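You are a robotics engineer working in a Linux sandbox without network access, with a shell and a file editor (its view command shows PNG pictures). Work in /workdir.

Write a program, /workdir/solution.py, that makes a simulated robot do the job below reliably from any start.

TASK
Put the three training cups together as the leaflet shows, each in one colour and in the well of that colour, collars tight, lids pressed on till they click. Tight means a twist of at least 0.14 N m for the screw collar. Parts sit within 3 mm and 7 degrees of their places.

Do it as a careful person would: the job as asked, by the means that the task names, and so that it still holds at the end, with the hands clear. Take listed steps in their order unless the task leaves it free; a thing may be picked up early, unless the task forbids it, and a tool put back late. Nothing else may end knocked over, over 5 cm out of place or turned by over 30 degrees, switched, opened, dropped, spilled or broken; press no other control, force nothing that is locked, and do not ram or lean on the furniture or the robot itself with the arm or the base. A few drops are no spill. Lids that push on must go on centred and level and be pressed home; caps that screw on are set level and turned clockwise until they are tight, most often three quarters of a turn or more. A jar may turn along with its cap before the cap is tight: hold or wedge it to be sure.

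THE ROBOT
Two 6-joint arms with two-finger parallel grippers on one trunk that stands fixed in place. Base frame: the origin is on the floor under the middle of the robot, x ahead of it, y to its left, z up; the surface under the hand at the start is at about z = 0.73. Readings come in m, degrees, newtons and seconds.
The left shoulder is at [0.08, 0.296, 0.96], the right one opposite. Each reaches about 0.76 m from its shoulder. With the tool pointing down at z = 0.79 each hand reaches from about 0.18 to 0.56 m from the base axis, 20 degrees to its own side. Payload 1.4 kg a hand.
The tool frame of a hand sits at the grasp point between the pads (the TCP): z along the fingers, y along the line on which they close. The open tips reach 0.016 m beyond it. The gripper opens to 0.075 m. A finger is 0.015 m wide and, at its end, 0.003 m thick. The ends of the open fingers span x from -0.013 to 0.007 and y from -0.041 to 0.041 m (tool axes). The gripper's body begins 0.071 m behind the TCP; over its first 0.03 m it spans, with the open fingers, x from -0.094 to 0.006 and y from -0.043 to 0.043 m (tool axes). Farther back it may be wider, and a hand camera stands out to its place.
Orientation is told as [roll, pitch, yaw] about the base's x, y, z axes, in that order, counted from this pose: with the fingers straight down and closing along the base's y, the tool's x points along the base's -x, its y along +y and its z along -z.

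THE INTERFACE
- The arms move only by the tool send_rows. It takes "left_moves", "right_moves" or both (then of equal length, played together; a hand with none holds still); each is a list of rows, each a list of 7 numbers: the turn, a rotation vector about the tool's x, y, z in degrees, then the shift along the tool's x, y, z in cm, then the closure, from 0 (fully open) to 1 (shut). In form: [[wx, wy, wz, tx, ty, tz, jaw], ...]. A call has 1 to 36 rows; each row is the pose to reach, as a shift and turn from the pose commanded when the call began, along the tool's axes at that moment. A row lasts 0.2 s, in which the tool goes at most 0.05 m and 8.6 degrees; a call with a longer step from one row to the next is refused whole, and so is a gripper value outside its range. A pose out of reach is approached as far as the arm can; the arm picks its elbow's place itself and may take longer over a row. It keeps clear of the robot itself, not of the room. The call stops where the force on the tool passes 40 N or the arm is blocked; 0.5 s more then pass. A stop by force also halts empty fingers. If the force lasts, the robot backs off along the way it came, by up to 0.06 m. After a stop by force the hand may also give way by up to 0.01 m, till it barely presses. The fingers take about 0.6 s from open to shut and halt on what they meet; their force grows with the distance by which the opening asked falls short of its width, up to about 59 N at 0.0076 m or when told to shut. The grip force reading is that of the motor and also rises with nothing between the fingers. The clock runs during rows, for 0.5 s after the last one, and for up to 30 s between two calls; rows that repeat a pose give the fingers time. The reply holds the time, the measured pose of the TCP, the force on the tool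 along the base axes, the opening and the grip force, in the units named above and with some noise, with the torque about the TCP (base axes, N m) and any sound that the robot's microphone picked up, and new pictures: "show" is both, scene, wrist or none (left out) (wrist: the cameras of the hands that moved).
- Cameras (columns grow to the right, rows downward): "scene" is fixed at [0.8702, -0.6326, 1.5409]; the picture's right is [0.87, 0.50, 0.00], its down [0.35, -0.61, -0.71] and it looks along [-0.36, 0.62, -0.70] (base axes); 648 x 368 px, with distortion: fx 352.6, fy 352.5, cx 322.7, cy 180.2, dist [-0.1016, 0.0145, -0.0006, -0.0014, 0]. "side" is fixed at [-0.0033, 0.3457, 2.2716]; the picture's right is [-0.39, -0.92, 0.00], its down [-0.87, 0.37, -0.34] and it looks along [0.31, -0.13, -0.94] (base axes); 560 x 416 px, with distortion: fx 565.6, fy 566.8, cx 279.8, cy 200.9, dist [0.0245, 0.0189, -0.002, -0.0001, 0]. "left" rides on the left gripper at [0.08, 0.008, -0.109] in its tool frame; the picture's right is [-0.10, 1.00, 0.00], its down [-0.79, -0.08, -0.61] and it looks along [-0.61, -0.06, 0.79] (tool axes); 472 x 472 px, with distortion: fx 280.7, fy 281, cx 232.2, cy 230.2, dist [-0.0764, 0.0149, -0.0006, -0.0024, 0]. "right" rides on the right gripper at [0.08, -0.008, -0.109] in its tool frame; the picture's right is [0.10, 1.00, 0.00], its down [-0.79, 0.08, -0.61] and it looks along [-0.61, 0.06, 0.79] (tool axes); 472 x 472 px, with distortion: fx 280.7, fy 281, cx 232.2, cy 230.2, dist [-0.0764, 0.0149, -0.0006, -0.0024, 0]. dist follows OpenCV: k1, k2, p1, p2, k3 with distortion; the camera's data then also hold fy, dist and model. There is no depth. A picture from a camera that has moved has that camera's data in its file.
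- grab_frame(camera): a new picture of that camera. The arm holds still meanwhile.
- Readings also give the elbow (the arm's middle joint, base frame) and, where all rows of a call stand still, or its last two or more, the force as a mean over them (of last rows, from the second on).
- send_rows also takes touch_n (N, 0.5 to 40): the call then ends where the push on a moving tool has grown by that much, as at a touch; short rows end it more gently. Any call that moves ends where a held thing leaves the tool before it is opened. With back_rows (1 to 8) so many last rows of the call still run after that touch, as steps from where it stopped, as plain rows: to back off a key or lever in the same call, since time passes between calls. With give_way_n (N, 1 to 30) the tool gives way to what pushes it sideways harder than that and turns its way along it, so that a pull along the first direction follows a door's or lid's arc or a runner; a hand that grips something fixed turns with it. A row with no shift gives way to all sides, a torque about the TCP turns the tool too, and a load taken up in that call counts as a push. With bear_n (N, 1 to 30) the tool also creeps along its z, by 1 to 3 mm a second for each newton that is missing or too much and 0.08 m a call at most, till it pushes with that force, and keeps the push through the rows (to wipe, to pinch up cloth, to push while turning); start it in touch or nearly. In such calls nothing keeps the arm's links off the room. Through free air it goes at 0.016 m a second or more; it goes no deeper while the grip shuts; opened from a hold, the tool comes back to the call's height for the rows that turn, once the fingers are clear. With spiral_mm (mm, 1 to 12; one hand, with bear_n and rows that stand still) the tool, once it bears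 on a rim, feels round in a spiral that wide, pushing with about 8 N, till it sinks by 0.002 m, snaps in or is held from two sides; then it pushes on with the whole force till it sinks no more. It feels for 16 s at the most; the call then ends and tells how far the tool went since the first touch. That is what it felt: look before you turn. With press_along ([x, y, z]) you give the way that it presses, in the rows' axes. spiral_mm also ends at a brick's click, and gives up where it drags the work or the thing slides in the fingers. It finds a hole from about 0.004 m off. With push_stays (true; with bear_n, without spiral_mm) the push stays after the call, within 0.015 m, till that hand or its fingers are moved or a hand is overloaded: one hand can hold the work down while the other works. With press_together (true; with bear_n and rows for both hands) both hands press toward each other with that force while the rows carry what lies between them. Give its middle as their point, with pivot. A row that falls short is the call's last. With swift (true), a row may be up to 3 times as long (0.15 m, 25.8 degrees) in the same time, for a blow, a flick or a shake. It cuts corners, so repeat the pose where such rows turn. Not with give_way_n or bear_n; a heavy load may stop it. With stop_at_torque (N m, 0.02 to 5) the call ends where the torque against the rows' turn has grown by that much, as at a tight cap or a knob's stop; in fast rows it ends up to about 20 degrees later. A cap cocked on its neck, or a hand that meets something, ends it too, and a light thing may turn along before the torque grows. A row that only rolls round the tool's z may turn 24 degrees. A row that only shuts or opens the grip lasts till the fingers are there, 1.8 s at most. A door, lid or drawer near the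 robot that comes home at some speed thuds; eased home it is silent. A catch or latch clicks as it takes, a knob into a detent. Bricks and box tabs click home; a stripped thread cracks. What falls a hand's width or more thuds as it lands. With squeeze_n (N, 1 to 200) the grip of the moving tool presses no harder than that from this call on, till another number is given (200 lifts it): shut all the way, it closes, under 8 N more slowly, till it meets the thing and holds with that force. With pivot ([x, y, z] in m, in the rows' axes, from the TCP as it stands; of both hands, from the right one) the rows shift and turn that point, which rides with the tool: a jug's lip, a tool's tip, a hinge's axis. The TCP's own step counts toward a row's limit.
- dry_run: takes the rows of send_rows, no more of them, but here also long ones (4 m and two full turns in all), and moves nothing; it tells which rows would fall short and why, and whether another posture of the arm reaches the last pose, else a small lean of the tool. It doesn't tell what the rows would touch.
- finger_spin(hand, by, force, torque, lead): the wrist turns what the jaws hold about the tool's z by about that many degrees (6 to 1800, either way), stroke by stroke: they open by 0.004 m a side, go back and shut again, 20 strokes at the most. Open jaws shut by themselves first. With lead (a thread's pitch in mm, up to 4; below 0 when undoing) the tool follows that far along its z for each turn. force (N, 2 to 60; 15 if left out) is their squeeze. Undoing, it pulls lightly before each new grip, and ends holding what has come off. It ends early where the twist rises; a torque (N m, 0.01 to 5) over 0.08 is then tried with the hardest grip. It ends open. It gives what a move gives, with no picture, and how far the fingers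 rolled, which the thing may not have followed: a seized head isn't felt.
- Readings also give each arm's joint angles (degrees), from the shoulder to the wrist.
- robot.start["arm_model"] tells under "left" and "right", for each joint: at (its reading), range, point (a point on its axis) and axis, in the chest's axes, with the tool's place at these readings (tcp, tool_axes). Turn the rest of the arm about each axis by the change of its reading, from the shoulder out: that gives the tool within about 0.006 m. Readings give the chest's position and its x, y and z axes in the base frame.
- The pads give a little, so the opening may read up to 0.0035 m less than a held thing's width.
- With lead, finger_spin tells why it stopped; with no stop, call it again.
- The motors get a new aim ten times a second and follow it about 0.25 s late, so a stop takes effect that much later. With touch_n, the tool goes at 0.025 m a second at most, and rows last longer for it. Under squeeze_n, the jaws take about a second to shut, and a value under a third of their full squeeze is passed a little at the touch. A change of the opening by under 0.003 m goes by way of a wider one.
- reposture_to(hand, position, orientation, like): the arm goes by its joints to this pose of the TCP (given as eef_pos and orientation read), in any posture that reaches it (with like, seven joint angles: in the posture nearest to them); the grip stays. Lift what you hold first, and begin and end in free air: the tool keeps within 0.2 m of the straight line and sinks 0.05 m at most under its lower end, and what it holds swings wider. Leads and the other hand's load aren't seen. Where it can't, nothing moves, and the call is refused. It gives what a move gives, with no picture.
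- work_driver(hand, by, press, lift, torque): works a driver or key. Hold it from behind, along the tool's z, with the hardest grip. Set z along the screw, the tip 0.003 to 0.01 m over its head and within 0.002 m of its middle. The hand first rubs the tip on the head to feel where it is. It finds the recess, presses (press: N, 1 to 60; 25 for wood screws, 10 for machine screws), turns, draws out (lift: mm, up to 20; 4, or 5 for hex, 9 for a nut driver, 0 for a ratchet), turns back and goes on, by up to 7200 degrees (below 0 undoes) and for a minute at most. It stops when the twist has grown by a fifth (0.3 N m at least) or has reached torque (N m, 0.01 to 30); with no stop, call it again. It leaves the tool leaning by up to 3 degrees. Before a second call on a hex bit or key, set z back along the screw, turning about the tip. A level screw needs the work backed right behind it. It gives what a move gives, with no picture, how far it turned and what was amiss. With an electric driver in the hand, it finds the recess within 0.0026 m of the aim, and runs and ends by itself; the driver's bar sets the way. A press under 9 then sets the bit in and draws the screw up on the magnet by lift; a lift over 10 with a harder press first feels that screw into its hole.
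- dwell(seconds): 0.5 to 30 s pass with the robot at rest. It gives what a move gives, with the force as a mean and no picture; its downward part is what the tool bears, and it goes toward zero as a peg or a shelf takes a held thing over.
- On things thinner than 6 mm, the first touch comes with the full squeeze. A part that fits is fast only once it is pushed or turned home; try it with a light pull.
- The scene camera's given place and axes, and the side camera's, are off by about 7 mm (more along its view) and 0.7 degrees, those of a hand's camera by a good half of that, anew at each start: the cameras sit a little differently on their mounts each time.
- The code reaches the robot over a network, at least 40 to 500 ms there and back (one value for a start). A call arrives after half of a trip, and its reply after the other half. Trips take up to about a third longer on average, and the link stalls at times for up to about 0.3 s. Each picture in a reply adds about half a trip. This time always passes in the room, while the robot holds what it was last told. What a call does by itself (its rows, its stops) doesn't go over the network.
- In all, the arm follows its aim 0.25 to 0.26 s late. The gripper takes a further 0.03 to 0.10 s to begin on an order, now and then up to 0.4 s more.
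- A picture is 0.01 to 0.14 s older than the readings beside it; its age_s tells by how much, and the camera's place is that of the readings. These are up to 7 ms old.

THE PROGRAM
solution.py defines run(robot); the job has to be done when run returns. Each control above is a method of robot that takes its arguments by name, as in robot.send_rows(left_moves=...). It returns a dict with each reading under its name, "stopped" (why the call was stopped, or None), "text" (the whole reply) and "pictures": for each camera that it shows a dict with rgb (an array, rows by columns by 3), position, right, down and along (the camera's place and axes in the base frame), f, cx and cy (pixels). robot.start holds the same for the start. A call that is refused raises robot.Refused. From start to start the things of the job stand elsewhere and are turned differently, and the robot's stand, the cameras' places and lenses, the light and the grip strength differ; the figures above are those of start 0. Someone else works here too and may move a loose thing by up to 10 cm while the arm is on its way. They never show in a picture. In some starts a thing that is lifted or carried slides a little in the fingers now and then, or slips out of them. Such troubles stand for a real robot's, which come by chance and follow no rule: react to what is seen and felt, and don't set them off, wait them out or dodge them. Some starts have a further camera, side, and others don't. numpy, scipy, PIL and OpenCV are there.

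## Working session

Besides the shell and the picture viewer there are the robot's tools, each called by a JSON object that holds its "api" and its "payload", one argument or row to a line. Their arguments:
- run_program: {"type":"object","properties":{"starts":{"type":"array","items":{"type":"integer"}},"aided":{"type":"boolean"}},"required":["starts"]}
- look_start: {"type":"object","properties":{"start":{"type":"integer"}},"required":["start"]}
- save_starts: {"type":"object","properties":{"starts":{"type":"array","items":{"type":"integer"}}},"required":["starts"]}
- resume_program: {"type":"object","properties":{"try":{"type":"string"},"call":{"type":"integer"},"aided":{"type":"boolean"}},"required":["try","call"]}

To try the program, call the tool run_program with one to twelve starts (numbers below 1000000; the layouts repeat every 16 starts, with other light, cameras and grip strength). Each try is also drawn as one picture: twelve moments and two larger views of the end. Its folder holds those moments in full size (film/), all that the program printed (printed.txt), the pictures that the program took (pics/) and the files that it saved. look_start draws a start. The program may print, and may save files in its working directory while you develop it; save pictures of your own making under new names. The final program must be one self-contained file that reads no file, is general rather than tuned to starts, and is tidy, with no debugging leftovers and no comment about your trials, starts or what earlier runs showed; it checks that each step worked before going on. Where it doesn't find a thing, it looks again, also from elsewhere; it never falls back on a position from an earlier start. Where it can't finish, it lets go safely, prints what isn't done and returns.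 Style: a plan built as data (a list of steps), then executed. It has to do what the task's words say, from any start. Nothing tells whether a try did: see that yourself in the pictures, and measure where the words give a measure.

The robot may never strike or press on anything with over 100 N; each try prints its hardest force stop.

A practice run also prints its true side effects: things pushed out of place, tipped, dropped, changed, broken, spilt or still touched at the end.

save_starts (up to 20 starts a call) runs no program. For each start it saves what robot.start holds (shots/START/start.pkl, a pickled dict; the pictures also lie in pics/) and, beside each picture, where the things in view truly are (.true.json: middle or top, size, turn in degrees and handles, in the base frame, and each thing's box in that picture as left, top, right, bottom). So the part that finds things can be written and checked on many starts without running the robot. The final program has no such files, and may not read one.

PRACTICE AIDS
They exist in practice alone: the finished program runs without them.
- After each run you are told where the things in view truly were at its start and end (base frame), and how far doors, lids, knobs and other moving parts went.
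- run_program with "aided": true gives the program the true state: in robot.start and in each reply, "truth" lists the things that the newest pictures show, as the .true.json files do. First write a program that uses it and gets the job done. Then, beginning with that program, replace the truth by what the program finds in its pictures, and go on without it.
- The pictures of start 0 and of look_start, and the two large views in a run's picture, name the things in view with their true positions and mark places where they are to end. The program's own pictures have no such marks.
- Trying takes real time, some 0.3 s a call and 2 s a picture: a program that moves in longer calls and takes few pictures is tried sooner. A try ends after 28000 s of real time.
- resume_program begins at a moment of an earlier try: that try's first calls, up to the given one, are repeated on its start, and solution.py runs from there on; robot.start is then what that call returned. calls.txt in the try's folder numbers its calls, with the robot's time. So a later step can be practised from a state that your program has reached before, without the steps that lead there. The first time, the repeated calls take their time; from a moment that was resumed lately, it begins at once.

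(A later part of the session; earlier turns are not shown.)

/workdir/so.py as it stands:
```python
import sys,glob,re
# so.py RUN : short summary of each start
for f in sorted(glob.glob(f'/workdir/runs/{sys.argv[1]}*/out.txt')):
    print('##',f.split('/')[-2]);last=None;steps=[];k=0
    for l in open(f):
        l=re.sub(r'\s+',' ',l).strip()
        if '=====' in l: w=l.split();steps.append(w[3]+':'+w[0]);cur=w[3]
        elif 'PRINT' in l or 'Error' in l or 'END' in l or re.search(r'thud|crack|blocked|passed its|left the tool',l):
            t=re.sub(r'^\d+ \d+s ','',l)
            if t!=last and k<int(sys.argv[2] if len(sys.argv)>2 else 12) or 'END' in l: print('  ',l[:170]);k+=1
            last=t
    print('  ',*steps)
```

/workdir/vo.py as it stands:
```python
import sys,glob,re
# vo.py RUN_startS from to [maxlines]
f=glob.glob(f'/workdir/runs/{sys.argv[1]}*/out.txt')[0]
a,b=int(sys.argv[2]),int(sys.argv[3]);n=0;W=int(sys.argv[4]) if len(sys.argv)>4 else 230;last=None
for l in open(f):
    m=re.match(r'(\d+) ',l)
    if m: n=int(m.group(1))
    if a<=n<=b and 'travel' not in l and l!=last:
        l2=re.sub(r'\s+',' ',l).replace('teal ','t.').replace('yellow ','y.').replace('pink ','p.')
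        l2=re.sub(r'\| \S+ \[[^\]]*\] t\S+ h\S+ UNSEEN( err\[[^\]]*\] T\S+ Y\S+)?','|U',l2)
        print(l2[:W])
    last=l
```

{"api": "run_program", "payload": {
  "starts": [1,2,4,5,7,8,10,11,12,13,14,15],
  "aided": true
}}

```text
start 1: the program ran to its end; ended at 2004 s after 795 calls; force stops 1, the hardest at 40 N; side effects: none; picture: runs/024_start1/film.png
truly, at the start (base frame, m): training cup middle [0.493, 0.282, 0.79], turned -143.0 degrees; handle ring middle [0.59, 0.176, 0.77], turned -114.0 degrees; drinking spout middle [0.343, -0.125, 0.749], turned 169.0 degrees; training cup middle [0.318, 0.346, 0.756], turned -90.0 degrees; handle ring middle [0.6, 0.08, 0.771], turned -90.0 degrees; drinking spout middle [0.656, -0.147, 0.76], turned 121.0 degrees; training cup middle [0.593, 0.275, 0.79], turned -137.0 degrees; handle ring middle [0.651, -0.036, 0.77], turned -19.0 degrees; drinking spout middle [0.48, -0.203, 0.76], turned -140.0 degrees; screw collar middle [0.515, -0.43, 0.753], turned 9.0 degrees; cup lid middle [0.63, -0.226, 0.758], turned -67.0 degrees; screw collar middle [0.612, -0.47, 0.742], turned -19.0 degrees; cup lid middle [0.425, -0.461, 0.753], turned -90.0 degrees; screw collar middle [0.432, -0.31, 0.753], turned -117.0 degrees; cup lid middle [0.35, -0.297, 0.747], turned 108.0 degrees; cup holder middle [0.455, -0.01, 0.754], turned -90.0 degrees
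truly, at the end (base frame, m): training cup middle [0.455, 0.084, 0.797], turned -170.0 degrees; handle ring middle [0.454, 0.084, 0.802], turned -90.0 degrees; drinking spout middle [0.455, 0.084, 0.859], turned -164.0 degrees; training cup middle [0.455, -0.011, 0.797], turned 94.0 degrees; handle ring middle [0.455, -0.011, 0.802], turned -89.0 degrees; drinking spout middle [0.455, -0.011, 0.859], turned 109.0 degrees; training cup middle [0.455, -0.106, 0.797], turned 167.0 degrees; handle ring middle [0.455, -0.106, 0.802], turned -91.0 degrees; screw collar middle [0.455, 0.084, 0.845], turned 26.0 degrees; cup lid middle [0.455, 0.084, 0.869], turned -36.0 degrees; screw collar middle [0.455, -0.011, 0.845], turned 34.0 degrees; cup lid middle [0.455, -0.011, 0.869], turned 33.0 degrees; screw collar middle [0.455, -0.106, 0.845], turned -130.0 degrees; cup lid middle [0.455, -0.106, 0.869], turned 131.0 degrees; checked tea towel middle [0.274, 0.58, 0.748]; linen basket middle [0.365, 0.585, 0.76], turned -90.0 degrees

start 2: the program ran to its end; ended at 1571 s after 614 calls; force stops 0; side effects: none; picture: runs/024_start2/film.png
truly, at the start (base frame, m): training cup middle [0.541, 0.331, 0.79], turned -64.0 degrees; handle ring middle [0.683, -0.169, 0.764], turned 74.0 degrees; drinking spout middle [0.474, -0.263, 0.76], turned 121.0 degrees; training cup middle [0.36, 0.141, 0.779], turned -175.0 degrees; handle ring middle [0.591, 0.216, 0.77], turned 104.0 degrees; drinking spout middle [0.464, -0.423, 0.749], turned -101.0 degrees; training cup middle [0.446, 0.459, 0.79], turned 115.0 degrees; handle ring middle [0.6, 0.04, 0.771], turned -90.0 degrees; drinking spout middle [0.664, -0.276, 0.76], turned -131.0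 degrees; screw collar middle [0.357, -0.082, 0.742], turned 150.0 degrees; cup lid middle [0.696, -0.359, 0.753], turned -53.0 degrees; screw collar middle [0.382, -0.38, 0.749], turned -135.0 degrees; cup lid middle [0.35, -0.271, 0.747], turned -20.0 degrees; screw collar middle [0.556, -0.424, 0.742], turned 96.0 degrees; cup lid middle [0.552, -0.263, 0.758], turned 93.0 degrees; cup holder middle [0.455, 0.04, 0.754], turned -90.0 degrees
truly, at the end (base frame, m): training cup middle [0.455, 0.134, 0.797], turned -103.0 degrees; handle ring middle [0.455, 0.134, 0.802], turned 88.0 degrees; drinking spout middle [0.455, 0.134, 0.859], turned 165.0 degrees; training cup middle [0.455, 0.041, 0.797], turned -5.0 degrees; handle ring middle [0.455, 0.041, 0.802], turned -92.0 degrees; drinking spout middle [0.457, -0.054, 0.859], turned -65.0 degrees; training cup middle [0.456, -0.054, 0.797], turned 44.0 degrees; handle ring middle [0.456, -0.054, 0.802], turned -90.0 degrees; drinking spout middle [0.454, 0.041, 0.859], turned 80.0 degrees; screw collar middle [0.455, 0.134, 0.845], turned 76.0 degrees; cup lid middle [0.455, 0.134, 0.869], turned 3.0 degrees; screw collar middle [0.455, 0.041, 0.845], turned 21.0 degrees; cup lid middle [0.455, 0.041, 0.869], turned 27.0 degrees; screw collar middle [0.456, -0.054, 0.845], turned 135.0 degrees; cup lid middle [0.456, -0.054, 0.869], turned 131.0 degrees; checked tea towel middle [0.274, 0.631, 0.748]

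start 4: the program ran to its end; ended at 1822 s after 676 calls; force stops 0; side effects: none; picture: runs/024_start4/film.png
truly, at the start (base frame, m): training cup middle [0.598, 0.347, 0.79], turned -174.0 degrees; handle ring middle [0.6, -0.05, 0.771], turned -90.0 degrees; drinking spout middle [0.588, -0.404, 0.755], turned -9.0 degrees; training cup middle [0.509, 0.408, 0.79], turned -79.0 degrees; handle ring middle [0.59, 0.193, 0.77], turned -70.0 degrees; drinking spout middle [0.591, -0.289, 0.76], turned 77.0 degrees; training cup middle [0.34, 0.232, 0.779], turned 58.0 degrees; handle ring middle [0.677, 0.068, 0.748], turned -108.0 degrees; drinking spout middle [0.66, -0.364, 0.76], turned 160.0 degrees; screw collar middle [0.503, -0.425, 0.742], turned 33.0 degrees; cup lid middle [0.365, -0.213, 0.747], turned 38.0 degrees; screw collar middle [0.53, -0.184, 0.753], turned -88.0 degrees; cup lid middle [0.474, -0.339, 0.758], turned -55.0 degrees; screw collar middle [0.348, -0.034, 0.742], turned 150.0 degrees; cup lid middle [0.653, -0.141, 0.758], turned 41.0 degrees; cup holder middle [0.455, 0.04, 0.754], turned -90.0 degrees
truly, at the end (base frame, m): training cup middle [0.454, 0.134, 0.797], turned 151.0 degrees; handle ring middle [0.455, 0.135, 0.802], turned -92.0 degrees; drinking spout middle [0.456, -0.055, 0.859], turned 60.0 degrees; training cup middle [0.455, 0.041, 0.797], turned -129.0 degrees; handle ring middle [0.454, 0.04, 0.802], turned -88.0 degrees; drinking spout middle [0.454, 0.134, 0.859], turned 118.0 degrees; training cup middle [0.456, -0.056, 0.797], turned 42.0 degrees; handle ring middle [0.456, -0.056, 0.802], turned 90.0 degrees; drinking spout middle [0.454, 0.041, 0.859], turned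 -148.0 degrees; screw collar middle [0.454, 0.134, 0.845], turned 102.0 degrees; cup lid middle [0.454, 0.134, 0.869], turned 58.0 degrees; screw collar middle [0.455, 0.041, 0.845], turned -102.0 degrees; cup lid middle [0.455, 0.041, 0.869], turned -10.0 degrees; screw collar middle [0.456, -0.056, 0.845], turned 137.0 degrees; cup lid middle [0.456, -0.056, 0.869], turned 58.0 degrees; checked tea towel middle [0.274, 0.63, 0.748]

start 5: the program ran to its end; ended at 1697 s after 571 calls; force stops 0; side effects: none; picture: runs/024_start5/film.png
truly, at the start (base frame, m): training cup middle [0.329, 0.191, 0.756], turned 91.0 degrees; handle ring middle [0.484, -0.343, 0.77], turned 121.0 degrees; drinking spout middle [0.352, -0.027, 0.749], turned -104.0 degrees; training cup middle [0.594, 0.114, 0.79], turned 150.0 degrees; handle ring middle [0.6, 0.03, 0.771], turned -90.0 degrees; drinking spout middle [0.343, -0.429, 0.749], turned -4.0 degrees; training cup middle [0.519, 0.265, 0.79], turned -90.0 degrees; handle ring middle [0.6, -0.06, 0.771], turned -90.0 degrees; drinking spout middle [0.616, -0.341, 0.76], turned -52.0 degrees; screw collar middle [0.352, -0.325, 0.742], turned -99.0 degrees; cup lid middle [0.416, -0.506, 0.754], turned 6.0 degrees; screw collar middle [0.335, -0.156, 0.742], turned -170.0 degrees; cup lid middle [0.684, -0.264, 0.756], turned -123.0 degrees; screw collar middle [0.52, -0.524, 0.742], turned 66.0 degrees; cup lid middle [0.608, -0.521, 0.747], turned 177.0 degrees; cup holder middle [0.455, -0.06, 0.754], turned -90.0 degrees
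truly, at the end (base frame, m): training cup middle [0.455, 0.034, 0.797], turned -134.0 degrees; handle ring middle [0.455, 0.034, 0.802], turned 88.0 degrees; drinking spout middle [0.455, 0.034, 0.859], turned -95.0 degrees; training cup middle [0.455, -0.062, 0.797], turned 120.0 degrees; handle ring middle [0.455, -0.062, 0.802], turned -90.0 degrees; drinking spout middle [0.455, -0.156, 0.859], turned 43.0 degrees; training cup middle [0.454, -0.156, 0.797], turned -137.0 degrees; handle ring middle [0.455, -0.157, 0.802], turned -90.0 degrees; drinking spout middle [0.454, -0.061, 0.859], turned -11.0 degrees; screw collar middle [0.455, 0.034, 0.845], turned -93.0 degrees; cup lid middle [0.455, 0.034, 0.869], turned 124.0 degrees; screw collar middle [0.455, -0.062, 0.845], turned 153.0 degrees; cup lid middle [0.455, -0.062, 0.869], turned -96.0 degrees; screw collar middle [0.454, -0.156, 0.845], turned 90.0 degrees; cup lid middle [0.454, -0.156, 0.869], turned -117.0 degrees; checked tea towel middle [0.274, 0.53, 0.748]

start 7: the program ran to its end; ended at 1676 s after 658 calls; force stops 0; side effects: none; picture: runs/024_start7/film.png
truly, at the start (base frame, m): training cup middle [0.604, 0.308, 0.79], turned -16.0 degrees; handle ring middle [0.639, -0.108, 0.764], turned -90.0 degrees; drinking spout middle [0.346, -0.299, 0.749], turned -167.0 degrees; training cup middle [0.545, 0.226, 0.79], turned 86.0 degrees; handle ring middle [0.436, 0.287, 0.752], turned 64.0 degrees; drinking spout middle [0.358, -0.224, 0.749], turned -168.0 degrees; training cup middle [0.495, 0.465, 0.79], turned 74.0 degrees; handle ring middle [0.649, 0.071, 0.77], turned -168.0 degrees; drinking spout middle [0.527, -0.153, 0.76], turned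 -154.0 degrees; screw collar middle [0.355, -0.075, 0.742], turned -104.0 degrees; cup lid middle [0.607, -0.235, 0.758], turned -11.0 degrees; screw collar middle [0.502, -0.232, 0.753], turned -74.0 degrees; cup lid middle [0.696, -0.191, 0.753], turned 96.0 degrees; screw collar middle [0.456, -0.425, 0.742], turned 141.0 degrees; cup lid middle [0.696, -0.293, 0.753], turned 161.0 degrees; cup holder middle [0.455, 0.04, 0.754], turned -90.0 degrees
truly, at the end (base frame, m): training cup middle [0.455, 0.134, 0.797], turned -22.0 degrees; handle ring middle [0.455, 0.134, 0.802], turned -92.0 degrees; drinking spout middle [0.456, -0.054, 0.859], turned -151.0 degrees; training cup middle [0.455, 0.04, 0.797], turned 70.0 degrees; handle ring middle [0.455, 0.039, 0.802], turned -92.0 degrees; drinking spout middle [0.454, 0.039, 0.859], turned -115.0 degrees; training cup middle [0.455, -0.054, 0.797], turned -15.0 degrees; handle ring middle [0.455, -0.054, 0.802], turned 90.0 degrees; screw collar middle [0.455, 0.134, 0.845], turned -152.0 degrees; cup lid middle [0.455, 0.134, 0.869], turned 27.0 degrees; screw collar middle [0.455, 0.04, 0.845], turned -61.0 degrees; cup lid middle [0.455, 0.04, 0.869], turned 137.0 degrees; screw collar middle [0.455, -0.054, 0.845], turned 170.0 degrees; cup lid middle [0.455, -0.054, 0.869], turned -177.0 degrees; checked tea towel middle [0.274, 0.63, 0.748]; linen basket middle [0.365, 0.635, 0.76], turned -90.0 degrees

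start 8: the program ran to its end; ended at 2109 s after 809 calls; force stops 0; side effects: none; picture: runs/024_start8/film.png
truly, at the start (base frame, m): training cup middle [0.328, 0.413, 0.756], turned -99.0 degrees; handle ring middle [0.6, -0.05, 0.771], turned -90.0 degrees; drinking spout middle [0.361, 0.04, 0.749], turned -98.0 degrees; training cup middle [0.509, 0.24, 0.79], turned -102.0 degrees; handle ring middle [0.656, 0.23, 0.77], turned 3.0 degrees; drinking spout middle [0.573, -0.33, 0.76], turned 49.0 degrees; training cup middle [0.556, 0.365, 0.79], turned -136.0 degrees; handle ring middle [0.6, 0.04, 0.771], turned -90.0 degrees; drinking spout middle [0.377, -0.325, 0.754], turned -100.0 degrees; screw collar middle [0.427, -0.412, 0.748], turned 106.0 degrees; cup lid middle [0.588, -0.409, 0.754], turned 84.0 degrees; screw collar middle [0.699, -0.271, 0.748], turned 93.0 degrees; cup lid middle [0.489, -0.155, 0.758], turned 169.0 degrees; screw collar middle [0.669, -0.155, 0.753], turned 126.0 degrees; cup lid middle [0.576, -0.192, 0.758], turned -65.0 degrees; cup holder middle [0.455, 0.04, 0.754], turned -90.0 degrees
truly, at the end (base frame, m): training cup middle [0.454, 0.135, 0.797], turned 176.0 degrees; handle ring middle [0.454, 0.136, 0.802], turned -92.0 degrees; drinking spout middle [0.454, 0.135, 0.859], turned -89.0 degrees; training cup middle [0.454, 0.04, 0.797], turned 45.0 degrees; handle ring middle [0.455, 0.04, 0.802], turned 91.0 degrees; drinking spout middle [0.455, -0.055, 0.859], turned -86.0 degrees; training cup middle [0.455, -0.056, 0.797], turned -6.0 degrees; handle ring middle [0.456, -0.056, 0.802], turned 88.0 degrees; drinking spout middle [0.454, 0.041, 0.859], turned 129.0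 degrees; screw collar middle [0.454, 0.135, 0.845], turned -176.0 degrees; cup lid middle [0.454, 0.135, 0.869], turned -170.0 degrees; screw collar middle [0.454, 0.04, 0.845], turned -88.0 degrees; cup lid middle [0.454, 0.04, 0.869], turned 179.0 degrees; screw collar middle [0.455, -0.056, 0.845], turned -86.0 degrees; cup lid middle [0.455, -0.056, 0.869], turned -42.0 degrees; checked tea towel middle [0.274, 0.63, 0.748]

start 10: the program ran to its end; ended at 1984 s after 766 calls; force stops 0; side effects: none; picture: runs/024_start10/film.png
truly, at the start (base frame, m): training cup middle [0.681, 0.273, 0.79], turned 173.0 degrees; handle ring middle [0.656, -0.02, 0.756], turned 80.0 degrees; drinking spout middle [0.409, -0.004, 0.749], turned -19.0 degrees; training cup middle [0.387, 0.182, 0.779], turned -55.0 degrees; handle ring middle [0.61, 0.453, 0.77], turned 123.0 degrees; drinking spout middle [0.605, -0.103, 0.76], turned -162.0 degrees; training cup middle [0.403, 0.322, 0.779], turned 67.0 degrees; handle ring middle [0.592, 0.155, 0.756], turned -162.0 degrees; drinking spout middle [0.4, -0.098, 0.749], turned -77.0 degrees; screw collar middle [0.561, -0.216, 0.753], turned 126.0 degrees; cup lid middle [0.528, -0.316, 0.747], turned 68.0 degrees; screw collar middle [0.61, -0.311, 0.749], turned -148.0 degrees; cup lid middle [0.41, -0.211, 0.747], turned -58.0 degrees; screw collar middle [0.507, -0.067, 0.753], turned 143.0 degrees; cup lid middle [0.668, -0.224, 0.758], turned -81.0 degrees; cup holder middle [0.505, 0.14, 0.754], turned -90.0 degrees
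truly, at the end (base frame, m): training cup middle [0.505, 0.234, 0.797], turned -14.0 degrees; handle ring middle [0.505, 0.234, 0.802], turned 90.0 degrees; drinking spout middle [0.504, 0.234, 0.859], turned -152.0 degrees; training cup middle [0.504, 0.139, 0.797], turned 132.0 degrees; handle ring middle [0.504, 0.139, 0.802], turned 92.0 degrees; drinking spout middle [0.505, 0.139, 0.859], turned 49.0 degrees; training cup middle [0.505, 0.044, 0.797], turned -149.0 degrees; handle ring middle [0.504, 0.044, 0.802], turned -89.0 degrees; drinking spout middle [0.505, 0.044, 0.859], turned 100.0 degrees; screw collar middle [0.505, 0.234, 0.845], turned -4.0 degrees; cup lid middle [0.505, 0.234, 0.869], turned 175.0 degrees; screw collar middle [0.504, 0.139, 0.845], turned 97.0 degrees; cup lid middle [0.504, 0.139, 0.869], turned -27.0 degrees; screw collar middle [0.505, 0.044, 0.845], turned -95.0 degrees; cup lid middle [0.505, 0.044, 0.869], turned -36.0 degrees; checked tea towel middle [0.324, 0.73, 0.748]

start 11: the program ran to its end; ended at 2470 s after 825 calls; force stops 0; side effects: none; picture: runs/024_start11/film.png
truly, at the start (base frame, m): training cup middle [0.57, 0.272, 0.79], turned 5.0 degrees; handle ring middle [0.6, 0.0, 0.771], turned -90.0 degrees; drinking spout middle [0.519, -0.36, 0.751], turned 170.0 degrees; training cup middle [0.531, 0.47, 0.79], turned -127.0 degrees; handle ring middle [0.6, 0.18, 0.771], turned -90.0 degrees; drinking spout middle [0.62, -0.367, 0.749], turned 62.0 degrees; training cup middle [0.487, 0.308, 0.79], turned -33.0 degrees; handle ring middle [0.6, 0.09, 0.771], turned -90.0 degrees; drinking spout middle [0.35, -0.3, 0.749], turned 63.0 degrees; screw collar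 middle [0.499, -0.273, 0.753], turned -79.0 degrees; cup lid middle [0.685, -0.241, 0.756], turned -92.0 degrees; screw collar middle [0.687, -0.128, 0.75], turned 72.0 degrees; cup lid middle [0.376, -0.19, 0.754], turned -127.0 degrees; screw collar middle [0.353, -0.094, 0.742], turned 128.0 degrees; cup lid middle [0.519, -0.185, 0.758], turned -29.0 degrees; cup holder middle [0.455, 0.09, 0.754], turned -90.0 degrees
truly, at the end (base frame, m): training cup middle [0.456, 0.184, 0.797], turned -13.0 degrees; handle ring middle [0.456, 0.184, 0.802], turned -93.0 degrees; training cup middle [0.454, 0.09, 0.797], turned -167.0 degrees; handle ring middle [0.454, 0.09, 0.802], turned -91.0 degrees; drinking spout middle [0.453, -0.005, 0.859], turned -108.0 degrees; training cup middle [0.453, -0.005, 0.797], turned 87.0 degrees; handle ring middle [0.454, -0.005, 0.802], turned 90.0 degrees; screw collar middle [0.456, 0.184, 0.845], turned -77.0 degrees; cup lid middle [0.456, 0.184, 0.869], turned -52.0 degrees; screw collar middle [0.454, 0.09, 0.845], turned 53.0 degrees; cup lid middle [0.454, 0.09, 0.869], turned -88.0 degrees; screw collar middle [0.453, -0.005, 0.845], turned -111.0 degrees; cup lid middle [0.453, -0.005, 0.869], turned 2.0 degrees; checked tea towel middle [0.274, 0.68, 0.748]; linen basket middle [0.365, 0.685, 0.76], turned -90.0 degrees; green napkin middle [0.456, 0.684, 0.745]

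start 12: the program ran to its end; ended at 1673 s after 650 calls; force stops 0; side effects: none; picture: runs/024_start12/film.png
truly, at the start (base frame, m): training cup middle [0.58, 0.212, 0.79], turned 69.0 degrees; handle ring middle [0.645, -0.138, 0.77], turned -18.0 degrees; drinking spout middle [0.693, -0.01, 0.754], turned 151.0 degrees; training cup middle [0.337, 0.345, 0.779], turned -93.0 degrees; handle ring middle [0.6, 0.3, 0.77], turned -84.0 degrees; drinking spout middle [0.692, -0.335, 0.754], turned 132.0 degrees; training cup middle [0.509, 0.411, 0.79], turned 179.0 degrees; handle ring middle [0.676, 0.14, 0.764], turned -17.0 degrees; drinking spout middle [0.338, -0.161, 0.749], turned -60.0 degrees; screw collar middle [0.553, -0.425, 0.742], turned 109.0 degrees; cup lid middle [0.548, -0.261, 0.758], turned 86.0 degrees; screw collar middle [0.532, -0.174, 0.753], turned 167.0 degrees; cup lid middle [0.372, 0.051, 0.753], turned 93.0 degrees; screw collar middle [0.429, -0.204, 0.753], turned 24.0 degrees; cup lid middle [0.42, -0.426, 0.747], turned -16.0 degrees; cup holder middle [0.455, 0.04, 0.754], turned -90.0 degrees
truly, at the end (base frame, m): training cup middle [0.455, 0.134, 0.797], turned 59.0 degrees; handle ring middle [0.455, 0.134, 0.802], turned -90.0 degrees; drinking spout middle [0.454, 0.134, 0.859], turned -121.0 degrees; training cup middle [0.455, 0.039, 0.797], turned 41.0 degrees; handle ring middle [0.455, 0.04, 0.802], turned 90.0 degrees; drinking spout middle [0.454, -0.055, 0.859], turned 138.0 degrees; training cup middle [0.455, -0.056, 0.797], turned 106.0 degrees; handle ring middle [0.455, -0.055, 0.802], turned 90.0 degrees; drinking spout middle [0.455, 0.039, 0.859], turned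 147.0 degrees; screw collar middle [0.455, 0.134, 0.845], turned -121.0 degrees; cup lid middle [0.455, 0.134, 0.869], turned 134.0 degrees; screw collar middle [0.455, 0.039, 0.845], turned -42.0 degrees; cup lid middle [0.455, 0.039, 0.869], turned 84.0 degrees; screw collar middle [0.455, -0.056, 0.845], turned -14.0 degrees; cup lid middle [0.455, -0.056, 0.869], turned 67.0 degrees; checked tea towel middle [0.274, 0.63, 0.748]

start 13: the program ran to its end; ended at 1809 s after 698 calls; force stops 0; side effects: none; picture: runs/024_start13/film.png
truly, at the start (base frame, m): training cup middle [0.475, 0.284, 0.79], turned 135.0 degrees; handle ring middle [0.599, -0.143, 0.77], turned -14.0 degrees; drinking spout middle [0.56, -0.329, 0.76], turned -151.0 degrees; training cup middle [0.351, 0.389, 0.779], turned -2.0 degrees; handle ring middle [0.604, 0.288, 0.77], turned -100.0 degrees; drinking spout middle [0.445, -0.207, 0.76], turned 176.0 degrees; training cup middle [0.498, 0.436, 0.79], turned -29.0 degrees; handle ring middle [0.574, 0.068, 0.756], turned -71.0 degrees; drinking spout middle [0.34, -0.158, 0.749], turned -8.0 degrees; screw collar middle [0.515, -0.253, 0.753], turned 180.0 degrees; cup lid middle [0.608, -0.411, 0.753], turned 32.0 degrees; screw collar middle [0.362, -0.335, 0.742], turned 82.0 degrees; cup lid middle [0.698, -0.132, 0.753], turned -107.0 degrees; screw collar middle [0.681, -0.308, 0.752], turned -82.0 degrees; cup lid middle [0.492, -0.347, 0.758], turned -174.0 degrees; cup holder middle [0.455, 0.04, 0.754], turned -90.0 degrees
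truly, at the end (base frame, m): training cup middle [0.454, 0.135, 0.797], turned 118.0 degrees; handle ring middle [0.454, 0.135, 0.802], turned -90.0 degrees; drinking spout middle [0.455, -0.055, 0.859], turned -95.0 degrees; training cup middle [0.455, 0.041, 0.797], turned -44.0 degrees; handle ring middle [0.456, 0.04, 0.802], turned -90.0 degrees; drinking spout middle [0.454, 0.135, 0.859], turned -144.0 degrees; training cup middle [0.455, -0.056, 0.797], turned -80.0 degrees; handle ring middle [0.456, -0.056, 0.802], turned 91.0 degrees; drinking spout middle [0.456, 0.04, 0.859], turned 14.0 degrees; screw collar middle [0.454, 0.135, 0.845], turned -175.0 degrees; cup lid middle [0.454, 0.135, 0.869], turned 133.0 degrees; screw collar middle [0.455, 0.041, 0.845], turned 72.0 degrees; cup lid middle [0.455, 0.041, 0.869], turned -69.0 degrees; screw collar middle [0.455, -0.056, 0.845], turned -95.0 degrees; cup lid middle [0.455, -0.056, 0.869], turned -142.0 degrees; checked tea towel middle [0.274, 0.631, 0.748]

start 14: the program ran to its end; ended at 2969 s after 1124 calls; force stops 0; side effects: none; picture: runs/024_start14/film.png
truly, at the start (base frame, m): training cup middle [0.492, 0.347, 0.79], turned -69.0 degrees; handle ring middle [0.701, -0.019, 0.764], turned -39.0 degrees; drinking spout middle [0.509, -0.325, 0.76], turned -2.0 degrees; training cup middle [0.406, 0.264, 0.779], turned -27.0 degrees; handle ring middle [0.642, 0.391, 0.77], turned 98.0 degrees; drinking spout middle [0.452, -0.196, 0.76], turned -99.0 degrees; training cup middle [0.376, 0.425, 0.756], turned 93.0 degrees; handle ring middle [0.723, 0.222, 0.764], turned 18.0 degrees; drinking spout middle [0.724, -0.304, 0.76], turned 138.0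 degrees; screw collar middle [0.732, -0.124, 0.751], turned -158.0 degrees; cup lid middle [0.434, -0.363, 0.747], turned 53.0 degrees; screw collar middle [0.415, -0.27, 0.742], turned 122.0 degrees; cup lid middle [0.403, 0.04, 0.747], turned 82.0 degrees; screw collar middle [0.633, -0.14, 0.753], turned -120.0 degrees; cup lid middle [0.614, -0.351, 0.755], turned -85.0 degrees; cup holder middle [0.505, 0.09, 0.754], turned -90.0 degrees
truly, at the end (base frame, m): training cup middle [0.506, 0.184, 0.797], turned -92.0 degrees; handle ring middle [0.506, 0.184, 0.802], turned 89.0 degrees; drinking spout middle [0.504, 0.09, 0.859], turned -61.0 degrees; training cup middle [0.504, 0.089, 0.797], turned -145.0 degrees; handle ring middle [0.503, 0.09, 0.802], turned 92.0 degrees; drinking spout middle [0.506, 0.185, 0.859], turned -55.0 degrees; training cup middle [0.503, -0.006, 0.797], turned -173.0 degrees; handle ring middle [0.504, -0.006, 0.802], turned 89.0 degrees; drinking spout middle [0.503, -0.006, 0.859], turned 46.0 degrees; screw collar middle [0.506, 0.184, 0.845], turned -152.0 degrees; cup lid middle [0.506, 0.184, 0.869], turned 96.0 degrees; screw collar middle [0.504, 0.089, 0.845], turned 16.0 degrees; cup lid middle [0.504, 0.089, 0.869], turned 67.0 degrees; screw collar middle [0.503, -0.006, 0.845], turned 70.0 degrees; cup lid middle [0.503, -0.006, 0.869], turned 2.0 degrees; checked tea towel middle [0.324, 0.68, 0.748]

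start 15: the program ran to its end; ended at 2000 s after 808 calls; force stops 0; side effects: none; picture: runs/024_start15/film.png
truly, at the start (base frame, m): training cup middle [0.407, 0.455, 0.779], turned 17.0 degrees; handle ring middle [0.645, -0.075, 0.77], turned 72.0 degrees; drinking spout middle [0.399, -0.089, 0.749], turned 96.0 degrees; training cup middle [0.404, 0.127, 0.779], turned 146.0 degrees; handle ring middle [0.618, 0.371, 0.77], turned -154.0 degrees; drinking spout middle [0.513, -0.174, 0.76], turned -6.0 degrees; training cup middle [0.509, 0.408, 0.79], turned -125.0 degrees; handle ring middle [0.65, 0.09, 0.771], turned -90.0 degrees; drinking spout middle [0.453, -0.154, 0.76], turned 4.0 degrees; screw collar middle [0.393, 0.031, 0.742], turned 125.0 degrees; cup lid middle [0.455, -0.359, 0.753], turned -26.0 degrees; screw collar middle [0.585, -0.239, 0.753], turned 150.0 degrees; cup lid middle [0.546, -0.379, 0.747], turned 118.0 degrees; screw collar middle [0.734, -0.287, 0.751], turned -142.0 degrees; cup lid middle [0.709, -0.193, 0.758], turned -35.0 degrees; cup holder middle [0.505, 0.09, 0.754], turned -90.0 degrees
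truly, at the end (base frame, m): training cup middle [0.505, 0.185, 0.797], turned -16.0 degrees; handle ring middle [0.505, 0.184, 0.802], turned -90.0 degrees; drinking spout middle [0.505, 0.185, 0.859], turned 130.0 degrees; training cup middle [0.505, 0.089, 0.797], turned 148.0 degrees; handle ring middle [0.506, 0.089, 0.802], turned -92.0 degrees; drinking spout middle [0.505, -0.005, 0.859], turned 139.0 degrees; training cup middle [0.504, -0.005, 0.797], turned -19.0 degrees; handle ring middle [0.505, -0.005, 0.802], turned 79.0 degrees; drinking spout middle [0.505, 0.089, 0.859], turned 30.0 degrees; screw collar middle [0.505, 0.185, 0.845], turned 106.0 degrees; cup lid middle [0.505, 0.185, 0.869], turned 43.0 degrees; screw collar middle [0.505, 0.089, 0.845], turned 136.0 degrees; cup lid middle [0.505, 0.089, 0.869], turned -176.0 degrees; screw collar middle [0.504, -0.005, 0.845], turned -20.0 degrees; cup lid middle [0.504, -0.005, 0.869], turned -10.0 degrees; checked tea towel middle [0.324, 0.68, 0.748]
```

```bash
cd /workdir; cp cups.py cups_024.py; python3 so.py 024 25 | cut -c1-175
```

```text
## 024_start1
   24 52s PRINT moving away pink ring
   188 547s PRINT put the ring on the pink cup: the right arm did not get through: a pose was out of reach
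   189 548s PRINT put aside pink ring
   210 604s PRINT put the ring on the pink cup: the right arm did not get through: a pose was out of reach
   230 634s PRINT put a spout on the teal cup: the right arm did not get through: a pose was out of reach
   240 646s PRINT put a spout on the yellow cup: the right arm did not get through: a pose was out of reach
   254 665s PRINT put the ring on the pink cup: the right arm did not get through: a pose was out of reach
   268 710s PRINT put aside pink ring
   479 1266s !! stopped in row 15 (right hand): the force on the tool passed its limit at 40 N (the readings are from after the stop); the commanded pose is now the measured
   479 1266s PRINT set the collar on the yellow cup: the right arm did not get through: stopped in row 15 (right hand): the force on the tool passed its limit at 40 N (the r
   795 2004s END real 2560 cpu 258
   0:0 1:24 2:37 3:56 4:89 5:110 6:127 7:144 7:216 8:228 9:237 7:252 8:291 9:307 10:323 11:367 12:389 13:474 14:499 15:598 16:615 17:699 18:715 19:728 20:746 21:756 22:774 23:
## 024_start10
   24 50s PRINT moving away teal ring
   41 111s PRINT moving away pink ring
   48 138s PRINT put aside pink ring
   115 321s !! stopped in row 6 (left hand): the held thing left the tool; the commanded pose is now the measured one
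   115 321s PRINT put the ring on the teal cup: the left arm did not get through: stopped in row 6 (left hand): the held thing left the tool; the commanded pose is now the m
   148 425s !! the left forearm leant on something, up to 42 N hardest press of base, trunk or arm so far: 45 N stopped in row 5 (left hand): the arm was blocked (forearm on
   148 425s PRINT put the ring on the yellow cup: the left arm did not get through: stopped in row 5 (left hand): the arm was blocked (forearm on something outside); the com
   150 428s !! the left forearm leant on something, up to 16 N hardest press of base, trunk or arm so far: 45 N stopped in row 5 (left hand): the arm was blocked; the comman
   242 684s PRINT put a spout on the yellow cup: the right hand did not get the grip it meant to
   287 801s PRINT put aside teal collar
   766 1984s END real 2571 cpu 199
   0:0 1:24 2:55 3:73 4:92 5:113 6:134 7:190 8:219 9:234 10:261 11:279 12:311 13:396 14:417 15:505 16:522 17:643 18:682 19:692 20:717 21:728 22:747 23:758 24:761 25:763 26:765
## 024_start11
   522 1581s PRINT screw the pink collar tight: the pink collar does not come tight
   825 2470s END real 3229 cpu 145
   0:0 1:24 2:24 3:40 4:57 5:74 6:91 7:110 8:127 9:142 10:166 11:181 12:200 13:283 14:304 15:385 16:403 17:706 18:745 19:755 20:776 21:787 22:806 23:816 24:820 25:822 26:824
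## 024_start12
   24 50s PRINT moving away pink ring
   39 101s PRINT moving away spout
   48 130s PRINT put aside spout
   115 332s PRINT put the ring on the teal cup: the right arm did not get through: a pose was out of reach
   116 334s PRINT put aside teal ring
   238 676s PRINT put aside teal collar
   650 1673s END real 2191 cpu 149
   0:0 1:24 2:54 3:71 4:87 5:103 6:143 7:163 8:181 9:197 10:212 11:231 12:263 13:344 14:366 15:448 16:469 17:555 18:571 19:581 20:599 21:610 22:628 23:639 24:643 25:645 26:649
## 024_start13
   24 49s PRINT moving away pink ring
   108 302s PRINT put aside teal ring
   256 731s PRINT put a spout on the pink cup: the right hand did not get the grip it meant to
   698 1809s END real 2382 cpu 167
   0:0 1:24 2:41 3:57 4:76 5:97 6:131 7:168 8:206 9:229 10:247 11:277 12:295 13:378 14:397 15:484 16:509 17:596 18:613 19:626 20:649 21:658 22:677 23:687 24:691 25:693 26:697
## 024_start14
   24 52s PRINT moving away teal ring
   39 97s PRINT moving away pink ring
   47 132s PRINT recover the left hand did not get the grip it meant to
   49 135s PRINT moving away teal collar
   60 167s PRINT put aside teal collar
   163 484s PRINT put aside yellow ring
   236 696s PRINT put a spout on the teal cup: the left hand did not get the grip it meant to
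   718 1927s PRINT screw the pink collar tight: the pink collar does not come tight
   763 2046s PRINT screw the pink collar tight: something is in the way of the right hand
   825 2212s !! stopped in row 16 (right hand): the arm was blocked; the commanded pose is now the measured one
   917 2456s PRINT screw the pink collar tight: the pink collar does not come tight
   1014 2718s !! stopped in row 9 (right hand): the arm was blocked; the commanded pose is now the measured one
   1124 2969s END real 4211 cpu 229
   0:0 1:24 2:66 3:83 4:99 5:118 6:154 7:186 8:226 9:254 10:274 11:289 12:307 13:410 14:431 15:540 16:563 16:918 17:1028 18:1045 19:1057 20:1076 21:1086 22:1105 23:1115 24:111
## 024_start15
   24 52s PRINT moving away teal ring
   125 342s PRINT put aside yellow ring
   138 377s PRINT put the ring on the yellow cup: something is in the way of the left hand
   152 423s !! the left forearm leant on something, up to 37 N hardest press of base, trunk or arm so far: 39 N stopped in row 5 (left hand): the arm was blocked (forearm on
   152 423s PRINT put the ring on the yellow cup: the left arm did not get through: stopped in row 5 (left hand): the arm was blocked (forearm on something outside); the com
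   154 425s !! the left forearm leant on something, up to 12 N hardest press of base, trunk or arm so far: 39 N stopped in row 5 (left hand): the arm was blocked; the comman
   258 708s PRINT put a spout on the pink cup: the right hand did not get the grip it meant to
   604 1564s !! hardest press of base, trunk or arm so far: 39 N stopped in row 9 (left hand): the arm was blocked; the commanded pose is now the measured one
   740 1852s PRINT set the lid on the pink cup: something is in the way of the right hand
   781 1940s PRINT check the pink cup: the pink collar no longer sits on its cup
   808 2000s PRINT Not done: check the pink cup
   808 2000s END real 2572 cpu 182
   0:0 1:24 2:37 3:55 4:76 5:95 6:114 7:203 8:220 9:236 10:251 11:275 12:294 13:380 14:401 15:487 16:510 17:667 18:691 19:701 20:721 21:732 22:761 23:772 24:775 25:777 25:792 
## 024_start2
   614 1571s END real 1991 cpu 124
   0:0 1:24 2:24 3:42 4:58 5:74 6:93 7:112 8:135 9:154 10:170 11:185 12:203 13:286 14:306 15:396 16:417 17:502 18:536 19:546 20:564 21:575 22:593 23:603 24:607 25:609 26:613
## 024_start4
   209 614s PRINT put a spout on the yellow cup: the right hand did not get the grip it meant to
   676 1822s END real 2280 cpu 148
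   0:0 1:24 2:24 3:43 4:61 5:81 6:98 7:116 8:184 9:203 10:227 11:244 12:261 13:350 14:375 15:458 16:479 17:574 18:591 19:603 20:623 21:636 22:655 23:665 24:669 25:671 26:675
## 024_start5
   571 1697s END real 2055 cpu 103
   0:0 1:24 2:24 3:44 4:61 5:79 6:97 7:114 8:131 9:147 10:163 11:178 12:195 13:277 14:298 15:382 16:399 17:481 18:497 19:507 20:525 21:535 22:553 23:563 24:566 25:568 26:570
## 024_start7
   24 51s PRINT moving away pink ring
   33 82s PRINT put aside pink ring
   186 512s PRINT put a spout on the yellow cup: the spout would not go on
   187 514s PRINT put aside spout
   658 1676s END real 2153 cpu 117
   0:0 1:24 2:39 3:55 4:71 5:91 6:108 7:126 8:144 9:161 10:210 11:226 12:245 13:330 14:348 15:431 16:453 17:558 18:575 19:587 20:608 21:619 22:637 23:647 24:651 25:653 26:657
## 024_start8
   135 390s PRINT put aside yellow ring
   233 660s PRINT put the ring on the yellow cup: the yellow ring does not come to sit
   809 2109s END real 2756 cpu 211
   0:0 1:33 2:33 3:66 4:90 5:107 6:124 7:266 8:284 9:299 10:329 11:347 12:364 13:448 14:498 15:590 16:613 17:707 18:725 19:737 20:758 21:769 22:788 23:798 24:802 25:804 26:808
```

```bash
cd /workdir; python3 vo.py 024_start10 134 156 260; grep -n "^14[4-9] .*travel" runs/024_start10/out.txt; echo; python3 vo.py 024_start15 114 156 260;  grep -n "^1[45][0-9] .*travel" runs/024_start15/out.txt
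```

```text
134 374s look l ~y.ring | t.ring [511.3 232.8 828.6] t0.2 h74 q0.88/114 err[4.2 -1.2 2.1] T0 Y-105.0 | t.cup [510.6 233.2 748.5] t0.3 h-9 q0.85/90 err[4.8 -0.8 0.5] T0 Y150.0 
134 374s ===== 6 put the ring on the y.cup real 489 cpu 73 
134 374s plan t y.ring [645.1 411.7 765.6] t64.6 h-58 q0.85/184 err[8.3 0.5 -0.9] T65 Y123.0 l [635.0 417.6 791.9] q[-11 85 30] d0.407 lean51 b90 w4 c12.3 -> [350.0 360.0 782.9] 
138 396s look l | y.ring [643.0 409.3 767.1] t64.5 h-58 q0.81/167 err[6.3 -2.0 0.5] T65 Y123.0 |U 
139 401s creep [0.9 0.3 -0.9] [-0.2 0.0 -0.1] F [-1.2, -0.5, -0.8] 
140 403s closed 3.7 
142 405s look l | y.ring [638.9 407.3 790.9] t64.9 h-58 q0.81/108 err[5.0 -3.0 1.5] T65 Y120.0 |U grip [0.8 0.3 -1.4] [-0.3 0.8 0.2] w3.7 
142 405s placing l [325.7 343.2 785.0] q[ 78 168 -88] d0.309 lean90 
144 419s !! the left forearm leant on something, up to 26 N 
145 419s !! the left forearm leant on something, up to 25 N 
145 419s look l | y.ring [359.8 354.4 822.0] t0.4 h26 q0.85/111 err[3.8 -0.5 0.5] T1 Y-153.0 |U grip [0.7 0.1 -1.3] [0.1 0.5 -0.0] w3.7 
146 422s !! the left forearm leant on something, up to 45 N hardest press of base, trunk or arm so far: 45 N 
146 422s creep free [-14.2 9.6 -36.0] [-2.5 -4.4 -0.1] F [0.7, -0.9, 11.7] 
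146 422s let go 
147 424s !! the left forearm leant on something, up to 43 N hardest press of base, trunk or arm so far: 45 N 
148 425s !! the left forearm leant on something, up to 42 N hardest press of base, trunk or arm so far: 45 N stopped in row 5 (left hand): the arm was blocked (forearm on something outside); the commanded pose is now the measured one 
148 425s PRINT put the ring on the y.cup: the left arm did not get through: stopped in row 5 (left hand): the arm was blocked (forearm on something outside); the commanded pose is now the measured one 
149 426s !! hardest press of base, trunk or arm so far: 45 N 
150 428s !! the left forearm leant on something, up to 16 N hardest press of base, trunk or arm so far: 45 N stopped in row 5 (left hand): the arm was blocked; the commanded pose is now the measured one 
150 428s plan t y.ring [359.8 354.4 822.0] t0.4 h26 q0.85/111 l [357.3 356.0 829.4] q[ 31 80 -43] d0.291 lean15 b15 w56 c0.8 -> False 
151 432s !! hardest press of base, trunk or arm so far: 45 N 
152 433s regain None 
153 439s !! hardest press of base, trunk or arm so far: 45 N 
154 441s !! hardest press of base, trunk or arm so far: 45 N 
155 442s !! hardest press of base, trunk or arm so far: 45 N 
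155 442s look l ~y.ring | y.ring [313.4 321.2 756.0] t64.9 h88 q0.91/210 err[5.6 1.0 0.6] T65 Y-92.0 | y.cup [510.0 139.1 748.5] t0.3 h15 q0.80/63 err[4.2 -0.9 0.5] T0 Y-49.0 
155 442s plan t y.ring [313.4 321.2 756.0] t64.9 h88 q0.91/210 err[5.6 1.0 0.6] T65 Y-92.0 l [262.5 305.0 754.9] q[ 15 90 -81] d0.188 lean0 b65 w8 c10.2 -> False 
156 454s !! hardest press of base, trunk or arm so far: 45 N 
165:144 419s     travel l [325.7 343.2 805.0] q[ 79 168 -88] d0.298 lean90 [-9.9 5.8 -19.1]

114 306s look l | t.ring [506.7 182.0 828.6] t0.3 h-90 q0.90/113 err[-0.2 -3.9 2.1] T0 Y-90.0 | t.cup [506.0 181.2 748.4] t0.2 h-18 q0.90/84 err[0.1 -4.7 0.4] T0 Y-14.0 
114 306s ===== 6 put the ring on the y.cup real 410 cpu 48 
114 306s plan t y.ring [619.8 366.4 795.9] t0.6 h25 UNSEEN l [616.0 367.8 802.6] q[ 44 78 -26] d0.490 lean26 b25 w56 c1.2 -> False 
117 316s look l ~y.ring | y.ring [666.8 386.7 766.9] t64.5 h25 q0.81/194 err[3.8 -5.7 0.3] T65 Y-154.0 |U 
117 316s plan t y.ring [666.8 386.7 766.9] t64.5 h25 q0.81/194 err[3.8 -5.7 0.3] T65 Y-154.0 l [655.0 386.2 794.3] q[ 23 67 -76] d0.463 lean39 b90 w4 c12.8 -> [350.0 180.0 782.9] 
120 330s look l | y.ring [666.4 387.4 767.0] t64.9 h25 q0.85/171 err[3.3 -5.1 0.6] T65 Y-154.0 |U 
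121 335s creep [1.7 1.1 3.1] [0.1 -0.2 -0.0] F [-1.0, -0.1, -0.5] 
122 337s creep [0.3 -0.3 0.7] [0.1 0.1 -0.0] F [-1.4, -0.1, -0.1] 
123 339s closed 3.6 
125 342s look l | y.ring [664.9 388.0 791.3] t67.9 h25 q0.83/109 err[2.4 -4.6 2.1] T67 Y-154.0 |U grip [0.5 -0.9 -0.4] [1.8 0.6 -0.9] w3.6 
125 342s placing None 
125 342s PRINT put aside y.ring 
125 342s placing l [356.9 189.4 784.1] q[-29 93 -41] d0.169 lean40 
127 350s look l | y.ring [372.3 189.2 781.8] t64.5 h30 q0.83/112 err[0.2 -1.8 1.3] T64 Y-152.0 | y.cup [504.9 85.7 748.7] t0.1 h-1 q0.70/127 err[-1.0 -4.3 0.7] T0 Y155.0 grip [0.9 -0.7 -1.4] [1.5 1.0 -0.7] w3.6 
128 353s creep free [-1.1 0.9 -1.7] [0.1 0.3 0.0] F [-0.8, -0.2, 2.4] 
128 353s let go 
131 357s look l | y.ring [368.9 191.2 758.2] t64.5 h29 q0.80/164 err[-2.5 -0.5 2.7] T65 Y-151.0 | y.cup [504.8 85.8 748.7] t0.1 h-1 q0.79/91 err[-1.1 -4.3 0.7] T0 Y155.0 
131 357s plan t y.ring [368.9 191.2 758.2] t64.5 h29 q0.80/164 err[-2.5 -0.5 2.7] T65 Y-151.0 l [369.5 194.6 764.6] q[33 62 15] d0.350 lean28 b50 w56 c4.2 -> False 
134 365s look l | y.ring [370.6 189.8 756.7] t64.6 h29 q0.88/193 err[-0.7 -2.0 1.1] T65 Y-151.0 |U 
135 370s creep [-6.4 0.1 -15.2] [2.4 1.6 0.0] F [-4.1, 2.8, 6.8] 
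136 372s creep [-7.4 1.0 -15.4] [2.6 1.6 0.1] F [-2.5, 3.7, 6.5] 
137 374s creep [-7.4 0.8 -14.8] [2.5 1.9 0.0] F [-2.4, 3.2, 6.6] 
138 377s creep [-7.2 0.8 -15.1] [2.6 1.7 0.2] F [-3.5, 2.5, 6.4] 
138 377s PRINT put the ring on the y.cup: something is in the way of the left hand 
139 379s plan t y.ring [370.6 189.8 756.7] t64.6 h29 q0.88/193 err[0.3 -2.0 1.1] T65 Y-150.0 l [359.1 188.2 784.1] q[-25 92 -42] d0.178 lean38 b90 w4 c12.3 -> [350.0 180.0 782.9] 
142 394s look l | y.ring [370.4 189.8 756.6] t64.5 h29 q0.82/157 err[0.1 -2.0 1.0] T65 Y-150.0 | y.cup [504.6 85.8 748.7] t0.2 h-1 q0.76/75 err[-1.2 -4.2 0.7] T0 Y155.0 
143 399s creep [-1.4 0.4 -0.3] [0.2 -0.1 0.0] F [0.0, -0.3, 0.2] 
144 401s closed 3.6 
146 404s look l | y.ring [367.7 191.4 788.0] t65.1 h29 q0.85/108 err[-1.8 0.7 1.7] T65 Y-150.0 | y.cup [504.6 86.2 748.7] t0.2 h-0 q0.76/133 err[-1.2 -3.9 0.7] T0 Y155.0 grip [0.9 0.0 -0.9] [0.1 1.0 -0.1] w3.6 
146 404s placing l [333.5 204.0 784.8] q[81 9 89] d0.324 lean90 
148 416s !! the left forearm leant on something, up to 20 N 
149 417s !! the left forearm leant on something, up to 20 N 
149 417s look l | y.ring [360.8 181.8 820.6] t1.1 h-53 q0.79/109 err[1.6 1.4 1.1] T1 Y125.0 |U grip [1.0 0.4 0.5] [-0.6 -0.5 0.2] w3.6 
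150 420s !! the left forearm leant on something, up to 39 N hardest press of base, trunk or arm so far: 39 N 
150 420s creep free [-13.3 -4.1 -30.8] [1.5 -4.7 0.3] F [1.0, -1.5, 9.8] 
150 420s let go 
151 421s !! the left forearm leant on something, up to 37 N hardest press of base, trunk or arm so far: 39 N 
152 423s !! the left forearm leant on something, up to 37 N hardest press of base, trunk or arm so far: 39 N stopped in row 5 (left hand): the arm was blocked (forearm on something outside); the commanded pose is now the measured one 
152 423s PRINT put the ring on the y.cup: the left arm did not get through: stopped in row 5 (left hand): the arm was blocked (forearm on something outside); the commanded pose is now the measured one 
153 424s !! the left forearm leant on something, up to 4 N hardest press of base, trunk or arm so far: 39 N 
154 425s !! the left forearm leant on something, up to 12 N hardest press of base, trunk or arm so far: 39 N stopped in row 5 (left hand): the arm was blocked; the commanded pose is now the measured one 
154 425s plan t y.ring [360.8 181.8 820.6] t1.1 h-53 q0.79/109 l [357.9 181.6 828.0] q[29 96 27] d0.305 lean14 b15 w56 c0.5 -> False 
155 429s !! hardest press of base, trunk or arm so far: 39 N 
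156 429s regain None 
164:141 393s     travel l [330.7 200.8 823.3] q[-12  92 -41] d0.160 lean38 [-2.7 1.4 -3.5]
171:148 416s     travel l [333.5 204.0 804.8] q[83  9 89] d0.313 lean90 [-8.7 -2.8 -17.0]
187:158 438s     travel l [345.6 180.8 876.5] q[40 96 28] d0.317 lean14 [-3.1 1.5 -3.8]
```

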